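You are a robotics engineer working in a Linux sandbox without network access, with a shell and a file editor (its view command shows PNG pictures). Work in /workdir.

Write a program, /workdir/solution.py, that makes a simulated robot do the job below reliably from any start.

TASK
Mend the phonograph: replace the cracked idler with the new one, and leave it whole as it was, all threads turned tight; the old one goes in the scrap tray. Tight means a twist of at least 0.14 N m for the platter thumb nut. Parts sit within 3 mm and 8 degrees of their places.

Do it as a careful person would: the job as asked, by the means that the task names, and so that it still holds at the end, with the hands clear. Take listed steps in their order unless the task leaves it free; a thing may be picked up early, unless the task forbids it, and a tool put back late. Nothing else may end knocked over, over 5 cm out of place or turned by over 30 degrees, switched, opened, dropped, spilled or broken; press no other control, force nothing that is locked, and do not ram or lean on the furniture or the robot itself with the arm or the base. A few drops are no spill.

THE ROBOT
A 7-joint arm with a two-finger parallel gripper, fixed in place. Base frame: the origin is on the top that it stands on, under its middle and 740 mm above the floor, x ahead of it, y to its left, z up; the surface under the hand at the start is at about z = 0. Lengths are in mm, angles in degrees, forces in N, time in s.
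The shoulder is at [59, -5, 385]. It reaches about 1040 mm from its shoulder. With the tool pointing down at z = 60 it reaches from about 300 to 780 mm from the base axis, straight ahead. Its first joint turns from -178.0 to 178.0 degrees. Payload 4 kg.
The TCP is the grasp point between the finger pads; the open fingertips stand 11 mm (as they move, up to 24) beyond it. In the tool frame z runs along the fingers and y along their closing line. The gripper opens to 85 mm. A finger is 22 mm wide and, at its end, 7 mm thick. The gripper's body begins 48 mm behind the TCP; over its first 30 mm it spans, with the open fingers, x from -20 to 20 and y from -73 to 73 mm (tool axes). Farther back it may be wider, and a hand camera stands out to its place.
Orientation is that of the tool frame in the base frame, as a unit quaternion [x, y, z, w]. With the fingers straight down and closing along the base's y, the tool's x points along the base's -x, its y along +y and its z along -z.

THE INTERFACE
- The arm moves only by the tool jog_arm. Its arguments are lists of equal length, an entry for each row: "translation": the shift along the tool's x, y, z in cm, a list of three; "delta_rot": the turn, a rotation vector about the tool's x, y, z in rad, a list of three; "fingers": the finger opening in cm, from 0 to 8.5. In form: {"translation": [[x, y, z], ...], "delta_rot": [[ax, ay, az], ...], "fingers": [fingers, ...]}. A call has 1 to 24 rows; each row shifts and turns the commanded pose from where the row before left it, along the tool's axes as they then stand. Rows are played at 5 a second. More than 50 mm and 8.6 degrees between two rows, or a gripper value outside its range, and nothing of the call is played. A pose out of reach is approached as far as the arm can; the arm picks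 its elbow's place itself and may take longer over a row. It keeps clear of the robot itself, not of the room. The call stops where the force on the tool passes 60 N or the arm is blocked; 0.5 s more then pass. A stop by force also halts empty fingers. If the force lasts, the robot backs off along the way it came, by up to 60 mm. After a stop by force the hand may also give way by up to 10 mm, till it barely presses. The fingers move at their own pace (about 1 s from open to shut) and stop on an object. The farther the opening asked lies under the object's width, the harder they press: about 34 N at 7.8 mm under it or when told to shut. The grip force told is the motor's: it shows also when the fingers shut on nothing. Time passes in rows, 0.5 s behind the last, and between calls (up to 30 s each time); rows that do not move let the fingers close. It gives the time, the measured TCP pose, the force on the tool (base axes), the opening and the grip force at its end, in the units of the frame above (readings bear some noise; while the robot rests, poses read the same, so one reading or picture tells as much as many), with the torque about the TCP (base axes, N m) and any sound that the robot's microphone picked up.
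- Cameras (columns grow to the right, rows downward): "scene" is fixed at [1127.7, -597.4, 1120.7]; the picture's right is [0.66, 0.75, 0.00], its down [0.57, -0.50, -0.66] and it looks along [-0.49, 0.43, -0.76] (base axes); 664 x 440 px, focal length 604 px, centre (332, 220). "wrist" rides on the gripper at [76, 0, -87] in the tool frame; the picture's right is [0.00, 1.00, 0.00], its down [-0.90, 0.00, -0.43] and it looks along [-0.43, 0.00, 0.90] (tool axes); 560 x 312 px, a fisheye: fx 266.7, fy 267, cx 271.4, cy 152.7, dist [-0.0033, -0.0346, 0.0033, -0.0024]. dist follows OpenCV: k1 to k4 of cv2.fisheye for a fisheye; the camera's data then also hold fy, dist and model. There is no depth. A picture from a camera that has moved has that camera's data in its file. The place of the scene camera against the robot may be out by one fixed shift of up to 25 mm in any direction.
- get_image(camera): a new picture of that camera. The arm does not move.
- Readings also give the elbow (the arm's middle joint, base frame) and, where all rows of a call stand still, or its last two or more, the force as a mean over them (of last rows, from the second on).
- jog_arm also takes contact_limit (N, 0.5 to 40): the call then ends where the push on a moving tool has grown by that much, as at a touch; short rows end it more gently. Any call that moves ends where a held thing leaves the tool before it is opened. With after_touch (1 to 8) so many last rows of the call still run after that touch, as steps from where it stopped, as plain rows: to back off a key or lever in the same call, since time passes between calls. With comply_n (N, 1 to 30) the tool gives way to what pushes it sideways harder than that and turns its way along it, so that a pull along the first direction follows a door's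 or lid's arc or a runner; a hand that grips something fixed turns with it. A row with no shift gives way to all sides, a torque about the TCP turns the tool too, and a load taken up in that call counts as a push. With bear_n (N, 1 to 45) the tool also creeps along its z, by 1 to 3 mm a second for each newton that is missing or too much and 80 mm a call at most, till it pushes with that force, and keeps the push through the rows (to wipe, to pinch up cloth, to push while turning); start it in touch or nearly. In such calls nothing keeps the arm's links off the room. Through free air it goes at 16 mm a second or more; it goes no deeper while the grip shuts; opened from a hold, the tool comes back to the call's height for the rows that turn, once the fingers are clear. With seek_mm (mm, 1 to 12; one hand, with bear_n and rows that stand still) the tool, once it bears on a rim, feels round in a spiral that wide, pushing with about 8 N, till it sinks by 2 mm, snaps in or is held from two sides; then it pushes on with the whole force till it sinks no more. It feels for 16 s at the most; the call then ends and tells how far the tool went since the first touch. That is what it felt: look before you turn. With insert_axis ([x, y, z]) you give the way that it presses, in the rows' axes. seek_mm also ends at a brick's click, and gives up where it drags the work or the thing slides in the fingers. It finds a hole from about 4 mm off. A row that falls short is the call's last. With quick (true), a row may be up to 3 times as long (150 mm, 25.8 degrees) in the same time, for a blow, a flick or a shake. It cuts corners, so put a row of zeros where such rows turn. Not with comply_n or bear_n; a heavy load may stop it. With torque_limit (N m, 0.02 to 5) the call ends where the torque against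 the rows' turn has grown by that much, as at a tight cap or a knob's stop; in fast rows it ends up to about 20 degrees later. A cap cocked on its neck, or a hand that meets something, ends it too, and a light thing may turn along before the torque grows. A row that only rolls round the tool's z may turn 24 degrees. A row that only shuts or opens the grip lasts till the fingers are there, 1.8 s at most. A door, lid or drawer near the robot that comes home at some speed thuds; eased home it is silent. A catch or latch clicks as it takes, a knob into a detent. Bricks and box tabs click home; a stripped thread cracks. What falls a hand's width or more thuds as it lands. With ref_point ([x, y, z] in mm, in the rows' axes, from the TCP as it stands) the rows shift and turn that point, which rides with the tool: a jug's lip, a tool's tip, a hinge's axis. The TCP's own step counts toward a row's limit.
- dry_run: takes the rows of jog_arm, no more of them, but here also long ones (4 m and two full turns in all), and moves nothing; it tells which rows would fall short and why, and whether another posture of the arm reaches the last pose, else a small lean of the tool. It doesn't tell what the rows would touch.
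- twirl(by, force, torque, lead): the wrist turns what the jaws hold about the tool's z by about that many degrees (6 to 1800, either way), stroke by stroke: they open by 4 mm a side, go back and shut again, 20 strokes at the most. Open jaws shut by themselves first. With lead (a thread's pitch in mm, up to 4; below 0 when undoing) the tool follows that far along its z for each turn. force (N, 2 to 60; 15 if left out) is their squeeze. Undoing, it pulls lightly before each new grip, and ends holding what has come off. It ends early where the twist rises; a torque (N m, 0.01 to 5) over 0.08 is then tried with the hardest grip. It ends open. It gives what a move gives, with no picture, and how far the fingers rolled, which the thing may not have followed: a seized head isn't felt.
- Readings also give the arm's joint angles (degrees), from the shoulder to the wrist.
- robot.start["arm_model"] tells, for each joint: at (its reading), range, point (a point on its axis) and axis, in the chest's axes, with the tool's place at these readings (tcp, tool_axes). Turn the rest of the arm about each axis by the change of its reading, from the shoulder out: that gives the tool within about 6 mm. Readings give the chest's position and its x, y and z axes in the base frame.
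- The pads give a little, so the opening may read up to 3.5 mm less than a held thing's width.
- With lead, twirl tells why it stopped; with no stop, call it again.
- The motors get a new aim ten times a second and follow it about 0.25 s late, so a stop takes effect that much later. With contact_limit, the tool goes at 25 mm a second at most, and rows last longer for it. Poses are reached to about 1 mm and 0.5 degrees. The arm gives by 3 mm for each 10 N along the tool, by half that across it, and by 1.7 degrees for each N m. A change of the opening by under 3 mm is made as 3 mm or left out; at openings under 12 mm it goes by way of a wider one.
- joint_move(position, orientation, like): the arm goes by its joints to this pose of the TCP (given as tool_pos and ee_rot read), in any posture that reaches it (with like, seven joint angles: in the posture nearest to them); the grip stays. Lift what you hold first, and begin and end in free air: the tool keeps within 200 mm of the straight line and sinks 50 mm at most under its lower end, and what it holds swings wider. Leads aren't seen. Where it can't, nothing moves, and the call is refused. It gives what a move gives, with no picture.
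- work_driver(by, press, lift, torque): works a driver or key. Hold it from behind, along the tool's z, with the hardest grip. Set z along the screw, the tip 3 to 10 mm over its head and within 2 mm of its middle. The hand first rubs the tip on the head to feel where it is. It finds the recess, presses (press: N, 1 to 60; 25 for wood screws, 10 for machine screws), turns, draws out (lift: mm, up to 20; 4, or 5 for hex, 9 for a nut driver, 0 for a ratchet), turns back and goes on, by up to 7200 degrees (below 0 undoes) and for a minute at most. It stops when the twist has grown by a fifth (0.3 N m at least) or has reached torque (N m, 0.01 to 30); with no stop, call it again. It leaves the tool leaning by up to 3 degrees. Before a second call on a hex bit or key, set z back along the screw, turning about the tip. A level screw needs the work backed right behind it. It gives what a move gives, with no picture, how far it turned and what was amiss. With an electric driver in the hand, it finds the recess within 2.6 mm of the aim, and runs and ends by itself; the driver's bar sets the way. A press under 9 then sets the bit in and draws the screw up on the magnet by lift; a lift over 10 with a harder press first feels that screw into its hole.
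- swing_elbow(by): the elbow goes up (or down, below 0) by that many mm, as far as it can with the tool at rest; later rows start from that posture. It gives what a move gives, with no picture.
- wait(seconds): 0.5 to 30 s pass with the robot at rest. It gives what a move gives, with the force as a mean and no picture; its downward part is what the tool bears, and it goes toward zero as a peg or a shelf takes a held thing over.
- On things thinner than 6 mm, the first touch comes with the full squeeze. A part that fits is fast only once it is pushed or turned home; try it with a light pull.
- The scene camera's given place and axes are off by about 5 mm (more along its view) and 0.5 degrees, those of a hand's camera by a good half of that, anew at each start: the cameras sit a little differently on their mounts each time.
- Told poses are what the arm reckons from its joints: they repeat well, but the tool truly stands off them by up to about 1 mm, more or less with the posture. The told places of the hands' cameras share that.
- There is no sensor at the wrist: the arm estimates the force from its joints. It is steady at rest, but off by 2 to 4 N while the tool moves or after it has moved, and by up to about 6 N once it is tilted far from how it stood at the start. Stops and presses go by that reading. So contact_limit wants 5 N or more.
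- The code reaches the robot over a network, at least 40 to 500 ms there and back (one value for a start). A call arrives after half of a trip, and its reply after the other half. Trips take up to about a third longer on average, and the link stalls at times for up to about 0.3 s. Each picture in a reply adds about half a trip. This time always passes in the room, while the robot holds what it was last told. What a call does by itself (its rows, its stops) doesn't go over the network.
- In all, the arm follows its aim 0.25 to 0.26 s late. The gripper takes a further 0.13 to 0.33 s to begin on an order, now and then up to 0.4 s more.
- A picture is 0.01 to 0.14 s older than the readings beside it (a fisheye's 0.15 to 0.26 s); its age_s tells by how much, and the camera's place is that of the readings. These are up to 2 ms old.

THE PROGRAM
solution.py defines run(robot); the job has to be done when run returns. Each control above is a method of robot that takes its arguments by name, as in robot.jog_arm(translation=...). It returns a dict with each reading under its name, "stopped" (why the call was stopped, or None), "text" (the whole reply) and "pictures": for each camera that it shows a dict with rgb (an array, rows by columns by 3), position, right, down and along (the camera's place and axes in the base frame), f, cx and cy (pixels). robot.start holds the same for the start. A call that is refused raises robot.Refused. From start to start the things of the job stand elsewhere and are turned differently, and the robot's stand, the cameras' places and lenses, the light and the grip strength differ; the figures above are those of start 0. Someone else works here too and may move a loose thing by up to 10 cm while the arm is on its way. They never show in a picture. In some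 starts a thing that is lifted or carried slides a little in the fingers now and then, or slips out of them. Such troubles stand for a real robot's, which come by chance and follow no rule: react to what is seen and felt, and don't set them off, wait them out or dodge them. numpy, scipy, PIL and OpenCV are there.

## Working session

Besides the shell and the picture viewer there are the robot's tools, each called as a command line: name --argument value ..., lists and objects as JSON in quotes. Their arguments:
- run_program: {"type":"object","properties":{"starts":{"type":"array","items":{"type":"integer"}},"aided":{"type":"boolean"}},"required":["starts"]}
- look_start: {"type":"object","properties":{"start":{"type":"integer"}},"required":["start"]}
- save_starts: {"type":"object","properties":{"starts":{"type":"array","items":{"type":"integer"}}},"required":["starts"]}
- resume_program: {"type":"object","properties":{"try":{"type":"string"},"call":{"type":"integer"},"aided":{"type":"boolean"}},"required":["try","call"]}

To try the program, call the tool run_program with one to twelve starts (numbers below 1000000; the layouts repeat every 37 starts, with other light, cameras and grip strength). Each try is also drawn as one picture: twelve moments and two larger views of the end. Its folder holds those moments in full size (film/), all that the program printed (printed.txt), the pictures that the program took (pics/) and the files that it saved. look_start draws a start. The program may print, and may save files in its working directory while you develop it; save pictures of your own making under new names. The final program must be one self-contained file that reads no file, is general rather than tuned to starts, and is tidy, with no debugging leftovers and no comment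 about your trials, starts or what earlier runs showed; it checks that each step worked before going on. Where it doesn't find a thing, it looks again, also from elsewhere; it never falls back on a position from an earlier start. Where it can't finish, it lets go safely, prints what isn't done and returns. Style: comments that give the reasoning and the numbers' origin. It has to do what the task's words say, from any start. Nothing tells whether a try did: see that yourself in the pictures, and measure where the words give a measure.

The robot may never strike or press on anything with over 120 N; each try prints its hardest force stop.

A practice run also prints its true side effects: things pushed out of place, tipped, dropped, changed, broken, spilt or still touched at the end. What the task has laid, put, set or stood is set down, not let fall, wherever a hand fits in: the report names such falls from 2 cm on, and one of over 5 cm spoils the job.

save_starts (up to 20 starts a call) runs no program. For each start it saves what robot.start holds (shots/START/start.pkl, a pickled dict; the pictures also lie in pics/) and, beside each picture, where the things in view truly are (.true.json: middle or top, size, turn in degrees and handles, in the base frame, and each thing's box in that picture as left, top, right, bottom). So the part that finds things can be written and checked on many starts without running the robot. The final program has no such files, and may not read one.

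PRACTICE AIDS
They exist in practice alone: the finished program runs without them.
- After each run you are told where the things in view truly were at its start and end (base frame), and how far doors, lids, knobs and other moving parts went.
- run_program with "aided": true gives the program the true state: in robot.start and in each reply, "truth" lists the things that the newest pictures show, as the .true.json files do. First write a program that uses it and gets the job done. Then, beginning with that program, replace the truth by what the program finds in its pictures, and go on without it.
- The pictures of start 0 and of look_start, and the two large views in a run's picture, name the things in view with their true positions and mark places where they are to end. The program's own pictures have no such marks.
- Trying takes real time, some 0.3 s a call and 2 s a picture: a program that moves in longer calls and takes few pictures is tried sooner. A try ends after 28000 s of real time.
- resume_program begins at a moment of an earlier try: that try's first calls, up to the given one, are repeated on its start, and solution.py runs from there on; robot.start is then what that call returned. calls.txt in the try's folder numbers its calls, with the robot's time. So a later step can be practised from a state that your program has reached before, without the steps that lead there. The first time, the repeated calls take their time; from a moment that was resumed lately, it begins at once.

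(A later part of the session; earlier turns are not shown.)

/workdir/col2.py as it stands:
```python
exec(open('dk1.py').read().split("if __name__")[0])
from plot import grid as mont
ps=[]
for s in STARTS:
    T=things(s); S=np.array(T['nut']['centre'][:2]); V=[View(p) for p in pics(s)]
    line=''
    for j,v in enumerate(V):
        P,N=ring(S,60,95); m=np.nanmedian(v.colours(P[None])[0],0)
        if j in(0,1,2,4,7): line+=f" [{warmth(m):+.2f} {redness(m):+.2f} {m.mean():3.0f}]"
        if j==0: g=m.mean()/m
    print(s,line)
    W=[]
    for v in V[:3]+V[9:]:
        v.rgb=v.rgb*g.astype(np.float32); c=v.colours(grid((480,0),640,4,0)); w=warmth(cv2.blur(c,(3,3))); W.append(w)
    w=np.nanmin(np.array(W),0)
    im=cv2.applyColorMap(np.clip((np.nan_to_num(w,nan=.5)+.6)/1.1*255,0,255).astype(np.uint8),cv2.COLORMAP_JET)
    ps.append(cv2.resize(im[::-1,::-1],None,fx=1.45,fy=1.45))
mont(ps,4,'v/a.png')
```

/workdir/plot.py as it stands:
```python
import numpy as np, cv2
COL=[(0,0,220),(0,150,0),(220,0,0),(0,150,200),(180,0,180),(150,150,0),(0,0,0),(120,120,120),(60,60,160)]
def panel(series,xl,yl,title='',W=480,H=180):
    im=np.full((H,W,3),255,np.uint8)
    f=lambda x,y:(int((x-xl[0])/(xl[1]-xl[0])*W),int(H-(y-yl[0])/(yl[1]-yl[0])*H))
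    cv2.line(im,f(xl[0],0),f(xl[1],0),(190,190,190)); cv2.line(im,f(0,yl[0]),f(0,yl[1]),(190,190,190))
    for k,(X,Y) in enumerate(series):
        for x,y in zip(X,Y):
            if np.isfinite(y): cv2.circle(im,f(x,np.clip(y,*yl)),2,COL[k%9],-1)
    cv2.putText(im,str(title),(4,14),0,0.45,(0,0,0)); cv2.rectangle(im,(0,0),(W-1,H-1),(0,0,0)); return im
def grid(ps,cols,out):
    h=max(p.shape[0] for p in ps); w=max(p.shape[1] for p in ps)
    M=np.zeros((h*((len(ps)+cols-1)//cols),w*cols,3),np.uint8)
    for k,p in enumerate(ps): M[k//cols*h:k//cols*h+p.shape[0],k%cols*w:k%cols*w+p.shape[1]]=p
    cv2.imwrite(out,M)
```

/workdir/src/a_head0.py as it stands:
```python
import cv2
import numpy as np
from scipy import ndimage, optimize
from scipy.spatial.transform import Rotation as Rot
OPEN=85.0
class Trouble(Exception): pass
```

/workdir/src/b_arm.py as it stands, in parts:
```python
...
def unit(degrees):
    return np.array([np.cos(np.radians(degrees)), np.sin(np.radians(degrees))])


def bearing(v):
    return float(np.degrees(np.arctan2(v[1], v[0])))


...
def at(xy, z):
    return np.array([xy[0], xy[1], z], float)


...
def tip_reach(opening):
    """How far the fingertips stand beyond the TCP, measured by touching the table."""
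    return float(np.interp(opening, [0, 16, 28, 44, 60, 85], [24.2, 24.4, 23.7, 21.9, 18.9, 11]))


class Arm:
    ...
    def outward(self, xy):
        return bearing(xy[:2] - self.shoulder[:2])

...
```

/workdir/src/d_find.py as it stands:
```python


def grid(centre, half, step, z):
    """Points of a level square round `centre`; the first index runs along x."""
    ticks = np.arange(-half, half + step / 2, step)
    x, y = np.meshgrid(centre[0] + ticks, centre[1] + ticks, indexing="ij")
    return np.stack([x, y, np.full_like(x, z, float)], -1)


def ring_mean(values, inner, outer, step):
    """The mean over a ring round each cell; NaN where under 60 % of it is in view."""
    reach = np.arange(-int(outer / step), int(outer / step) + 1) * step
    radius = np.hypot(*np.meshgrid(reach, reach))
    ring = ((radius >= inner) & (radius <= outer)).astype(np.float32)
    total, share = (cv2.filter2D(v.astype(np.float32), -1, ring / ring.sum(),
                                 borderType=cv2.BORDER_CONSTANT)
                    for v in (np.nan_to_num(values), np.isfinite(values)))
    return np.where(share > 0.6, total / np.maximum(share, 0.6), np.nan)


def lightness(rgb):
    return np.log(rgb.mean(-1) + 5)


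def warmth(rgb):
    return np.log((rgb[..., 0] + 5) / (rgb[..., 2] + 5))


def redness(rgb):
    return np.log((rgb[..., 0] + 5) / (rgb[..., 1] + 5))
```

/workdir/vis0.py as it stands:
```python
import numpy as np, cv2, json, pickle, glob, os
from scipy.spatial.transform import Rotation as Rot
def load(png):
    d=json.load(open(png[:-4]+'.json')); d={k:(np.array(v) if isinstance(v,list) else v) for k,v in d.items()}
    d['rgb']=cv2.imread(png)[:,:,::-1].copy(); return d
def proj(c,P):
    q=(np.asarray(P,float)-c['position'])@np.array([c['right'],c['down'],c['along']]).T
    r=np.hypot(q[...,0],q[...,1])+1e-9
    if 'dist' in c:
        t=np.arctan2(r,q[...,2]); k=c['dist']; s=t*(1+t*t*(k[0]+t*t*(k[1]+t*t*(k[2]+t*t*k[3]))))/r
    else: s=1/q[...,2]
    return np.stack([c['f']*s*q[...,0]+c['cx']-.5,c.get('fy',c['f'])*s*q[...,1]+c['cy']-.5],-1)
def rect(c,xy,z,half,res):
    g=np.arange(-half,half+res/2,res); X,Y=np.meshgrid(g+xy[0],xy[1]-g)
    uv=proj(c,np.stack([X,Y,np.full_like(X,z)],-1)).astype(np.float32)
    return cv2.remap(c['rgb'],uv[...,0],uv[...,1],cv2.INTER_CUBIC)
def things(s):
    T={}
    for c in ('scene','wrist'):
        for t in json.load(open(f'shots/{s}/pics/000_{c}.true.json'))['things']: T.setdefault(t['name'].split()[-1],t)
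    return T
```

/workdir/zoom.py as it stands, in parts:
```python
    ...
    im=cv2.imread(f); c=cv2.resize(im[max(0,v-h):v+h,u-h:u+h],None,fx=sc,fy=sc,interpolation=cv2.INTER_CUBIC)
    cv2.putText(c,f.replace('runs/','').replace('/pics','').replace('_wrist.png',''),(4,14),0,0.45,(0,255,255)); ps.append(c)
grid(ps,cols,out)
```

View /workdir/v/a.png

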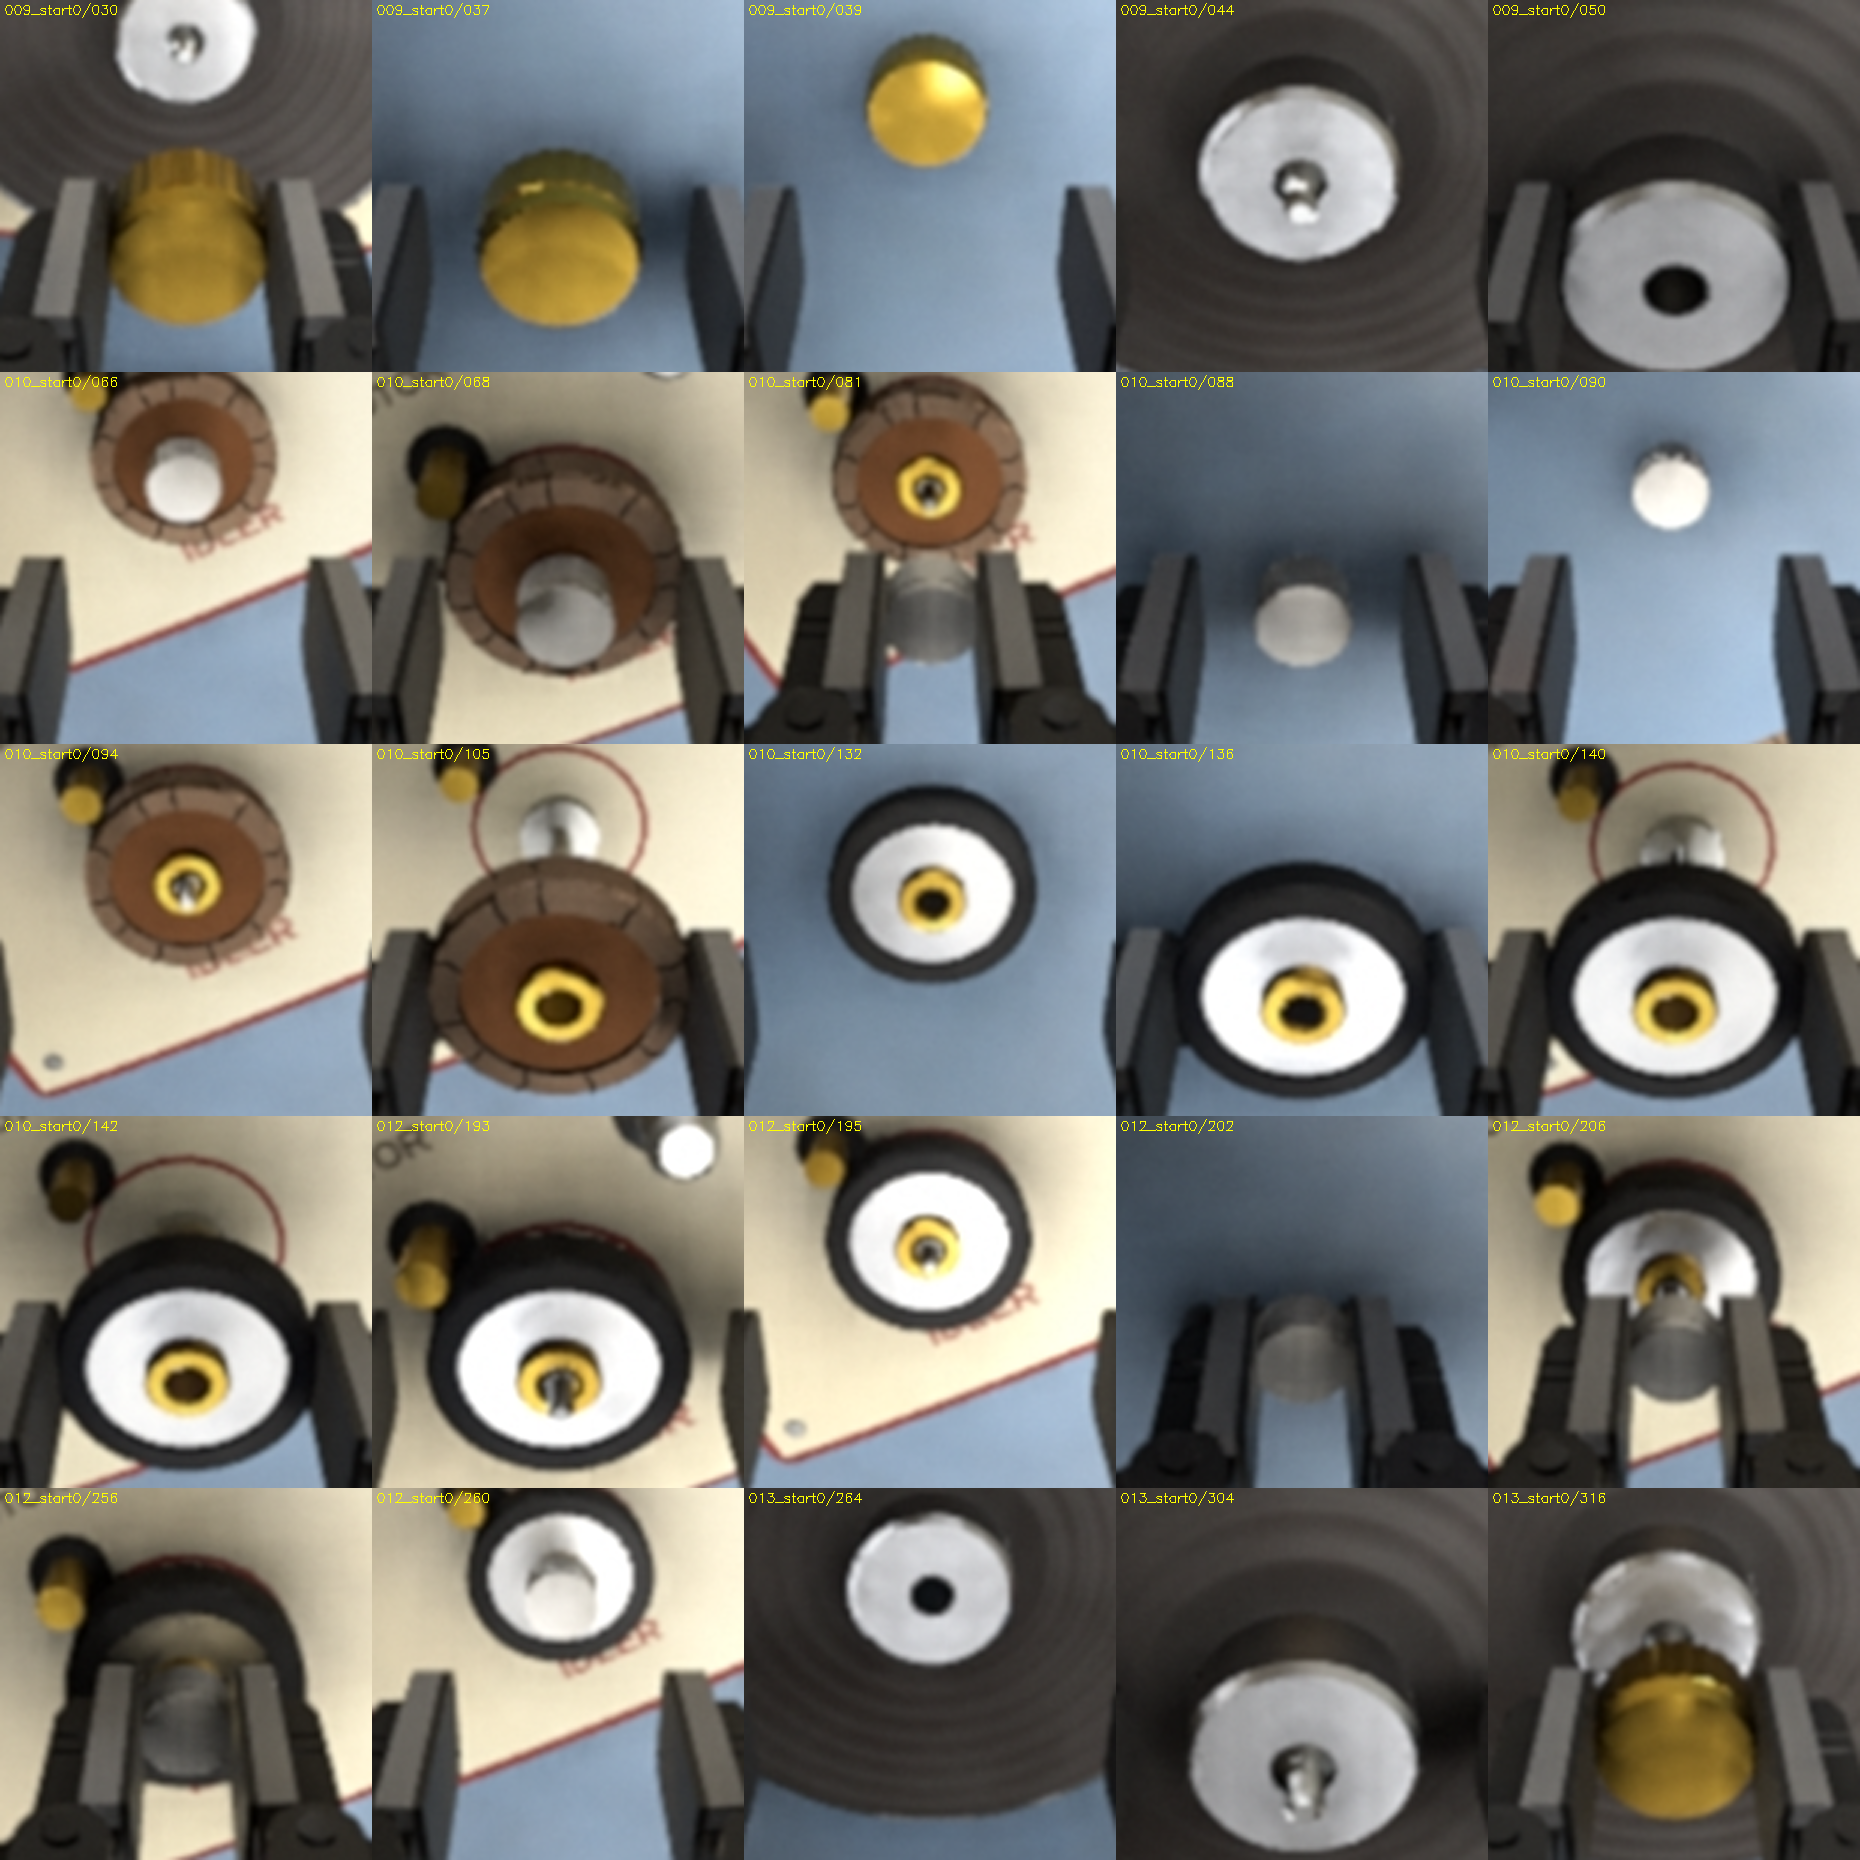

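```bash
cd /workdir && cat > dev.py <<'EOF'
import sys,glob,json,warnings; warnings.simplefilter('ignore')
exec(open('src/a_head0.py').read()+open('src/b_arm.py').read()+open('src/c_view.py').read()+open('src/d_find.py').read())
from vis0 import load,things
from plot import grid as mont, panel
STARTS=[0,1,3,5,9,10,11,18,19,27,29,31]
def pics(s): return [load(f) for f in sorted(glob.glob(f'runs/015_start{s}/pics/*wrist.png'))[1:]]
def ring(c,r,z,n=90):
    a=np.linspace(0,2*np.pi,n,endpoint=False); N=np.c_[np.cos(a),np.sin(a),0*a]
    return at(c,z)+r*N,N
EOF
sed -i "1s/.*/from dev import */" col2.py; python col2.py
```

```text
0  [+0.11 +0.05  65] [+0.11 +0.07  66] [+0.10 +0.06  75] [+0.11 +0.06  61] [+0.11 +0.06  60]
1  [+0.06 +0.02  73] [+0.07 +0.03  64] [+0.07 +0.03  65] [+0.07 +0.04  56] [+0.09 +0.04  54]
3  [+0.14 +0.05  39] [+0.15 +0.05  36] [+0.13 +0.05  43] [+0.14 +0.06  37] [+0.16 +0.06  36]
5  [+0.08 +0.04  80] [+0.07 +0.04  89] [+0.07 +0.03  82] [+0.09 +0.04  71] [+0.08 +0.04  65]
9  [-0.01 +0.02  70] [-0.03 +0.01  66] [-0.03 +0.01  70] [-0.02 +0.03  61] [-0.01 +0.03  55]
10  [+0.24 +0.16  77] [+0.25 +0.16  71] [+0.26 +0.17  67] [+0.23 +0.16  81] [+0.24 +0.16  77]
11  [+0.23 +0.11  65] [+0.25 +0.12  57] [+0.24 +0.12  61] [+0.25 +0.13  56] [+0.24 +0.11  50]
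18  [+0.09 +0.07  60] [+0.10 +0.06  68] [+0.09 +0.07  76] [+0.09 +0.07  62] [+0.10 +0.06  52]
19  [+0.12 +0.07  73] [+0.12 +0.06  67] [+0.12 +0.06  58] [+0.12 +0.08  56] [+0.13 +0.07  53]
27  [+0.17 +0.11  55] [+0.19 +0.12  62] [+0.18 +0.11  60] [+0.17 +0.11  58] [+0.20 +0.13  47]
29  [+0.15 +0.06  59] [+0.14 +0.05  62] [+0.12 +0.04  63] [+0.13 +0.05  61] [+0.13 +0.04  51]
31  [+0.20 +0.11  78] [+0.20 +0.10  72] [+0.18 +0.10  79] [+0.20 +0.10  70] [+0.20 +0.10  67]
```

View /workdir/v/a.png

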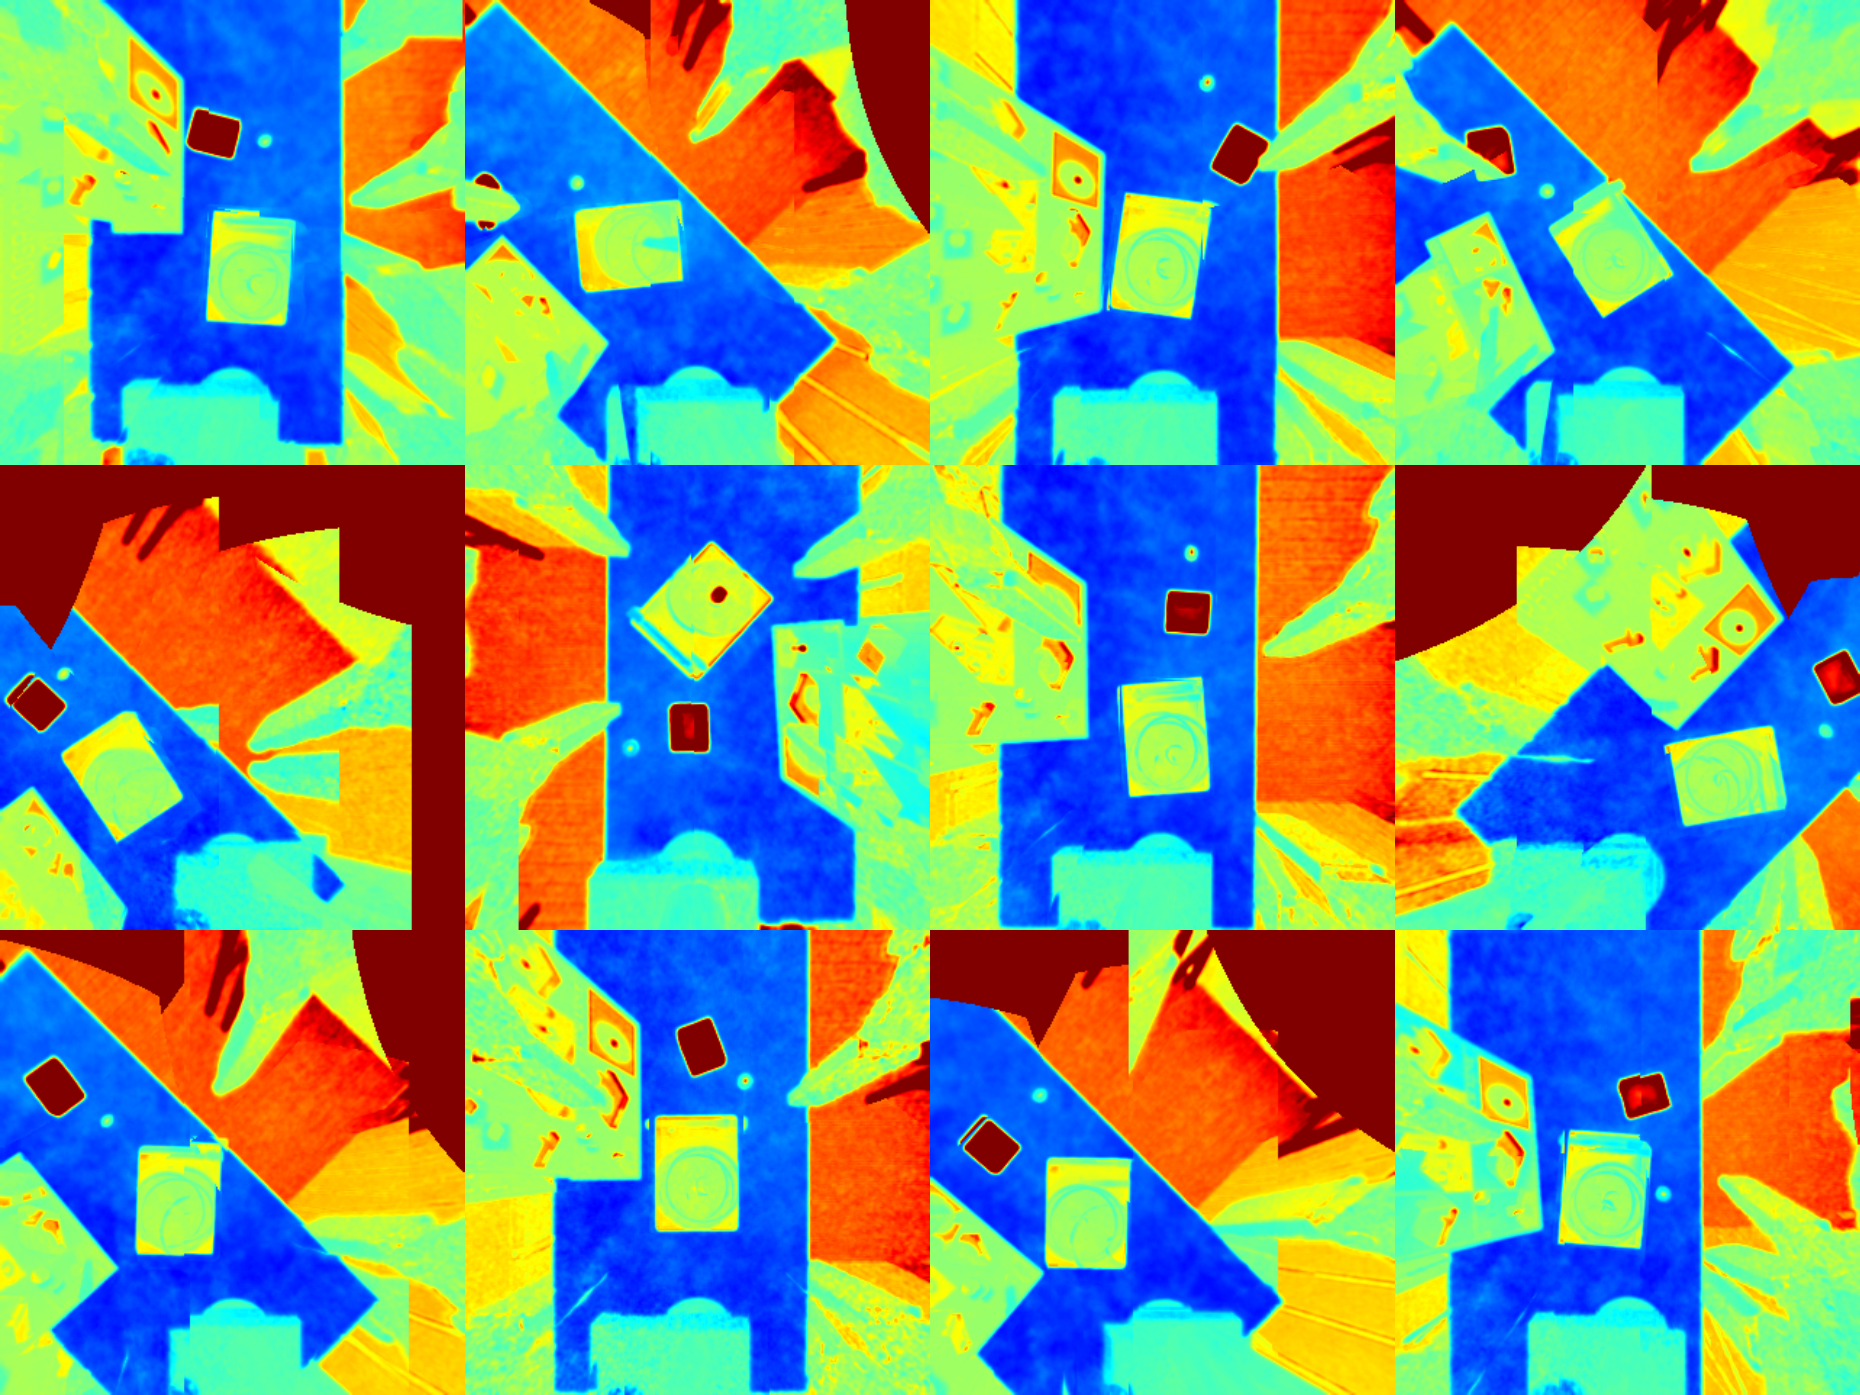

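```bash
cd /workdir && cat > src/a_head.py <<'EOF'
"""Replace the cracked idler of a phonograph."""

from dataclasses import dataclass

import cv2
import numpy as np
from scipy import ndimage, optimize
from scipy.spatial.transform import Rotation as Rot

OPEN = 85.0


class Trouble(Exception):
    """A step that did not work."""

EOF
cat > src/c_view.py <<'EOF'


# ------------------------------------------------------------------ pictures

class View:
    """A picture and its camera.  `mount` corrects the told pose by a shift (mm) and a
    turn (rad) in the camera's own axes, `gains` take out the colour cast, and `hand`
    (TCP, tool frame, opening) tells what the fingers hide."""

    def __init__(self, picture, mount=np.zeros(6), gains=np.ones(3), hand=None):
        self.lens, self.gains, self.hand = picture, gains, hand
        self.told_position = np.array(picture["position"], float)
        self.told_axes = np.array([picture[k] for k in ("right", "down", "along")], float)
        self.rgb = np.asarray(picture["rgb"], np.float32)
        self.set_mount(mount)

    def set_mount(self, mount):
        self.position = self.told_position + mount[:3] @ self.told_axes
        self.axes = Rot.from_rotvec(mount[3:]).as_matrix() @ self.told_axes

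    def behind_fingers(self, points):
        """Whether a line of sight meets a finger's front or back face, 11 mm either side
        of the tool's middle, or the palm.  The margins are 3 mm."""
        tcp, frame, opening = self.hand
        eye, rays = (self.position - tcp) @ frame, (points - self.position) @ frame
        hidden = np.zeros(points.shape[:-1], bool)
        for face in (11, -11):
            share = (face - eye[0]) / np.minimum(rays[..., 0], -1e-6)
            y, z = (eye[k] + share * rays[..., k] for k in (1, 2))
            finger = (z < tip_reach(opening) + 3) & (np.abs(y) > opening / 2 - 3)
            hidden |= (share < 1) & (finger | (z < -35))
        return hidden

    def colours(self, points):
        """RGB at a 2-D array of base-frame points; NaN where they are out of sight."""
        lens = self.lens
        q = (points - self.position) @ self.axes.T
        off_axis = np.hypot(q[..., 0], q[..., 1]) + 1e-9
        angle = np.arctan2(off_axis, q[..., 2])
        if "dist" in lens:
            scale = angle * np.polyval([*lens["dist"][::-1], 1], angle ** 2) / off_axis
        else:
            scale = 1 / np.maximum(q[..., 2], 1e-6)
        # The told centre counts from a pixel's corner, the array from its middle.
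        u = lens["f"] * scale * q[..., 0] + lens["cx"] - 0.5
        v = lens.get("fy", lens["f"]) * scale * q[..., 1] + lens["cy"] - 0.5
        rows, columns = self.rgb.shape[:2]
        # The fisheye's image circle ends 63 degrees off its axis.
        seen = (angle < np.radians(61)) & (u > 1) & (u < columns - 2) & (v > 1) & (v < rows - 2)
        if self.hand:
            seen &= ~self.behind_fingers(points)
        rgb = cv2.remap(self.rgb, u.astype(np.float32), v.astype(np.float32), cv2.INTER_CUBIC)
        # A few grey levels are added so that grain in the dark does not pass for colour.
        return np.where(seen[..., None], np.maximum(rgb, 0) * self.gains + 5, np.nan)


def lightness(rgb):
    return np.log(rgb.mean(-1))


def darkness(rgb):
    return -lightness(rgb)


def warmth(rgb):
    """With the platter's mat taken as grey: table -0.3 to -0.5, steel and the black
    hand -0.15 to 0, the deck's plate 0.1, brass and the tray over 0.5."""
    return np.log(rgb[..., 0] / rgb[..., 2])


def redness(rgb):
    return np.log(rgb[..., 0] / rgb[..., 1])


def ramp(values, low, high):
    return np.clip((values - low) / (high - low), 0, 1)


def grid(centre, half, step, z):
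    """Points of a level square round `centre`; the first index runs along x."""
    ticks = np.arange(-half, half + step / 2, step)
    x, y = np.meshgrid(centre[0] + ticks, centre[1] + ticks, indexing="ij")
    return np.stack([x, y, np.full_like(x, z, float)], -1)


def ring_mean(values, inner, outer, step):
    """The mean over a ring round each cell; NaN where under 60 % of it is in view."""
    reach = np.arange(-int(outer / step), int(outer / step) + 1) * step
    radius = np.hypot(*np.meshgrid(reach, reach))
    ring = ((radius >= inner) & (radius <= outer)).astype(np.float32)
    total, share = (cv2.filter2D(v.astype(np.float32), -1, ring / ring.sum(),
                                 borderType=cv2.BORDER_CONSTANT)
                    for v in (np.nan_to_num(values), np.isfinite(values)))
    return np.where(share > 0.6, total / np.maximum(share, 0.6), np.nan)


@dataclass(frozen=True)
class Rim:
    """A level circle on a part, across which `feature` falls going outward.  It shows
    between the angles `arc`, counted either way from the side that faces the camera."""
    radius: float
    height: float
    feature: object
    arc: tuple = (0, 180)

    def edges(self, view, foot, window):
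        """Outward normals, and how far along each the steepest fall lies (NaN: none)."""
        angles = np.arange(-178, 180, 4)
        angles = angles[(abs(angles) >= self.arc[0]) & (abs(angles) <= self.arc[1])]
        normals = unit(angles + bearing(view.position - foot)).T
        normals = np.c_[normals, np.zeros(len(angles))]
        offsets, step = np.linspace(-window, window, 41, retstep=True)
        points = foot + [0, 0, self.height] + normals[:, None] * (self.radius + offsets)[:, None]
        profile = self.feature(view.colours(points))
        seen = np.isfinite(profile).all(1)
        if not seen.any():
            return normals[seen], np.zeros(0)
        fall = -ndimage.gaussian_filter1d(profile[seen], max(1, 0.5 / step), order=1, mode="nearest")
        peak = fall.argmax(1)
        inner = np.clip(peak, 1, 39)
        before, top, after = (fall[np.arange(len(fall)), inner + k] for k in (-1, 0, 1))
        found = offsets[inner] + step * (before - after) / (2 * (before - 2 * top + after) - 1e-9)
        return normals[seen], np.where((peak == inner) & (top > 0.03 * step), found, np.nan)


def fit_rims(view, rims, foot):
    """The place of a part, refined on its rims, and the share of them that it explains."""
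    foot = np.array(foot, float)
    for window in (4.0, 2.5, 2.0):
        normals, offsets = map(np.concatenate, zip(*(r.edges(view, foot, window) for r in rims)))
        found = np.isfinite(offsets)
        if found.sum() < 20:
            return foot, 0.0
        # Blur moves an edge the same way all round, so a common growth is fitted too.
        model = np.c_[normals[found, :2], np.ones(found.sum())]
        fit = optimize.least_squares(lambda x: np.r_[model @ x - offsets[found], x[2]],
                                     np.zeros(3), loss="cauchy", f_scale=window / 8)
        foot[:2] += fit.x[:2]
    return foot, np.sum(np.abs(fit.fun[:-1]) < 0.5) / len(offsets)
EOF
cat > dev.py <<'EOF'
import sys,glob,json,warnings,os; warnings.simplefilter('ignore')
exec(''.join(open(f'src/{n}.py').read() for n in ('a_head','b_arm','c_view','d_find')))
from vis0 import load,things
from plot import grid as mont, panel
STARTS=[0,1,3,5,9,10,11,18,19,27,29,31]
def pics(s): return [load(f) for f in sorted(glob.glob(f'runs/015_start{s}/pics/*wrist.png'))[1:]]
def ring(c,r,z,n=90):
    a=np.linspace(0,2*np.pi,n,endpoint=False); N=np.c_[np.cos(a),np.sin(a),0*a]
    return at(c,z)+r*N,N
CAM=np.array([[0,1,0],[-.9012,0,-.4334],[-.4334,0,.9012]])
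def hand_of(p,opening):
    A=np.array([p['right'],p['down'],p['along']]); F=A.T@CAM   # tool axes as columns
    return (np.array(p['position'])-F@[76.5,0,-87],F,opening)
def show_rims(v,rims,foot,half=30,res=0.2,z=None,title=''):
    z=foot[2]+rims[0].height if z is None else z
    P=grid(foot,half,res,z); im=np.nan_to_num(v.colours(P)).clip(0,255).astype(np.uint8)[:,:,::-1].copy()
    for r in rims:
        N,t=r.edges(v,foot,2.0)
        for n,o in zip(N,t):
            for rr,col in ((r.radius,(0,255,0)),(r.radius+o,(255,0,255))):
                if not np.isfinite(rr): continue
                p=foot+[0,0,r.height]+n*rr; p=v.position+(p-v.position)*(z-v.position[2])/(p[2]-v.position[2])
                cv2.circle(im,(int((p[1]-foot[1]+half)/res),int((p[0]-foot[0]+half)/res)),1,col,-1)
    cv2.putText(im,title,(3,13),0,.4,(0,255,255)); return im
EOF
: > src/d_find.py
cat > rim1.py <<'EOF'
from dev import *
M=np.r_[-1.35,0.89,-1.69,np.radians([-0.18,-0.53,0.38])]; G=np.array([.945,1.0,1.055])
def V(f,op):
    p=load('runs/'+f.replace('/','_start0/pics/')+'_wrist.png'); return View(p,M,G,hand_of(p,op))
def glow(rgb): return warmth(rgb)+0.5*lightness(rgb)
NUT=[Rim(14,16,warmth,(100,180)),Rim(14,0.5,warmth,(0,80))]
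CAP=[Rim(7.5,11,glow)]
NEW=[Rim(16.5,11,lightness)]
OLD=[Rim(22,11,darkness,(100,180)),Rim(22,1,darkness,(0,80))]
BUSH=[Rim(6.2,12,lightness)]
MAT=[Rim(79.5,32,darkness,(0,120))]
HUB=[Rim(18.5,48,lightness)]
cases=[('009/039',50,NUT,None,0),('009/037',50,NUT,None,0),('010/090',40,CAP,None,0),('010/088',40,CAP,None,0),('010/066',60,CAP,None,75),('010/130',85,NEW,(731,-88),0),('010/132',85,NEW,(731,-88),0),('010/136',44,NEW,(731,-88),0),('012/195',60,NEW,(320,-91),63),('012/193',60,NEW,(320,-91),63),('012/260',40,NEW,(320,-91),63),('010/066',60,OLD,(320,-91),63),('010/094',70,OLD,(320,-91),63),('010/096',70,OLD,(320,-91),63),('010/094',70,BUSH,(320,-91),63),('010/096',70,BUSH,(320,-91),63),('009/042',60,MAT,(356.5,-45.7),63),('009/044',60,MAT,(356.5,-45.7),63),('009/042',60,HUB,(356.5,-45.7),63),('009/044',60,HUB,(356.5,-45.7),63),('009/046',60,HUB,(356.5,-45.7),63),('013/264',60,HUB,None,0),('013/264',60,MAT,None,0)]
ps=[]
for f,op,rims,xy,z in cases:
    v=V(f,op); tcp=v.hand[0]
    foot,q=fit_rims(v,rims,at(tcp if xy is None else xy,z))
    g=[np.round(np.nanmedian(r.edges(v,foot,2.0)[1]),2) for r in rims]
    print(f,np.round(tcp,1),np.round(foot,2),round(q,2),g)
    h=30 if rims is not MAT else 90
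    ps.append(show_rims(v,rims,foot,h,h/150,title=f))
mont(ps,6,'v/a.png')
EOF
python rim1.py
```

```text
009/039 [ 429.3 -220.4   80.4] [ 430.06 -219.79    0.  ] 1.0 [np.float64(-1.34), np.float64(-1.37)]
009/037 [ 430.1 -219.7   27. ] [ 430.69 -219.79    0.  ] 1.0 [np.float64(-1.4), np.float64(-1.4)]
010/090 [ 350.  -221.    70.4] [ 350.21 -219.45    0.  ] 0.92 [np.float64(0.75)]
010/088 [ 350.  -219.6   25.8] [ 350.05 -219.39    0.  ] 1.0 [np.float64(0.56)]
010/066 [320.1 -92.  150.2] [320.21 -91.47  75.  ] 0.78 [np.float64(0.2)]
010/130 [730.3 -86.7  99.6] [731.98 -87.49   0.  ] 0.97 [np.float64(0.05)]
010/132 [731.4 -87.5  60.4] [731.41 -87.86   0.  ] 1.0 [np.float64(-0.54)]
010/136 [732.  -88.3  24.6] [732.48 -88.18   0.  ] 0.94 [np.float64(-0.49)]
012/195 [319.8 -91.9 130.6] [320.29 -90.54  63.  ] 0.99 [np.float64(-0.13)]
012/193 [319.8 -90.4  87.2] [320.06 -89.68  63.  ] 0.99 [np.float64(-0.49)]
012/260 [319.3 -91.5 149.2] [320.34 -90.74  63.  ] 0.99 [np.float64(-0.03)]
010/066 [320.1 -92.  150.2] [320.45 -90.91  63.  ] 0.86 [np.float64(-0.87), np.float64(-0.8)]
010/094 [320.1 -90.4 129.7] [320.4  -89.64  63.  ] 0.91 [np.float64(-0.95), np.float64(-0.89)]
010/096 [320.3 -91.   87.5] [320.9  -89.17  63.  ] 0.88 [np.float64(-0.89), np.float64(-0.88)]
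010/094 [320.1 -90.4 129.7] [319.99 -90.78  63.  ] 1.0 [np.float64(0.54)]
010/096 [320.3 -91.   87.5] [320.12 -90.72  63.  ] 0.84 [np.float64(0.52)]
009/042 [357.2 -45.7 201.3] [356.23 -45.93  63.  ] 1.0 [np.float64(-0.09)]
009/044 [357.  -46.1 149.9] [356.35 -45.57  63.  ] 1.0 [np.float64(0.1)]
009/042 [357.2 -45.7 201.3] [357.09 -45.83  63.  ] 0.8 [np.float64(0.35)]
009/044 [357.  -46.1 149.9] [357.13 -45.5   63.  ] 0.86 [np.float64(0.49)]
009/046 [357.6 -46.3 118.6] [357.88 -45.67  63.  ] 0.78 [np.float64(0.19)]
013/264 [339.7 200.5 120.6] [339.29 200.61   0.  ] 0.86 [np.float64(0.52)]
013/264 [339.7 200.5 120.6] [338.49 200.26   0.  ] 0.89 [np.float64(-0.3)]
```

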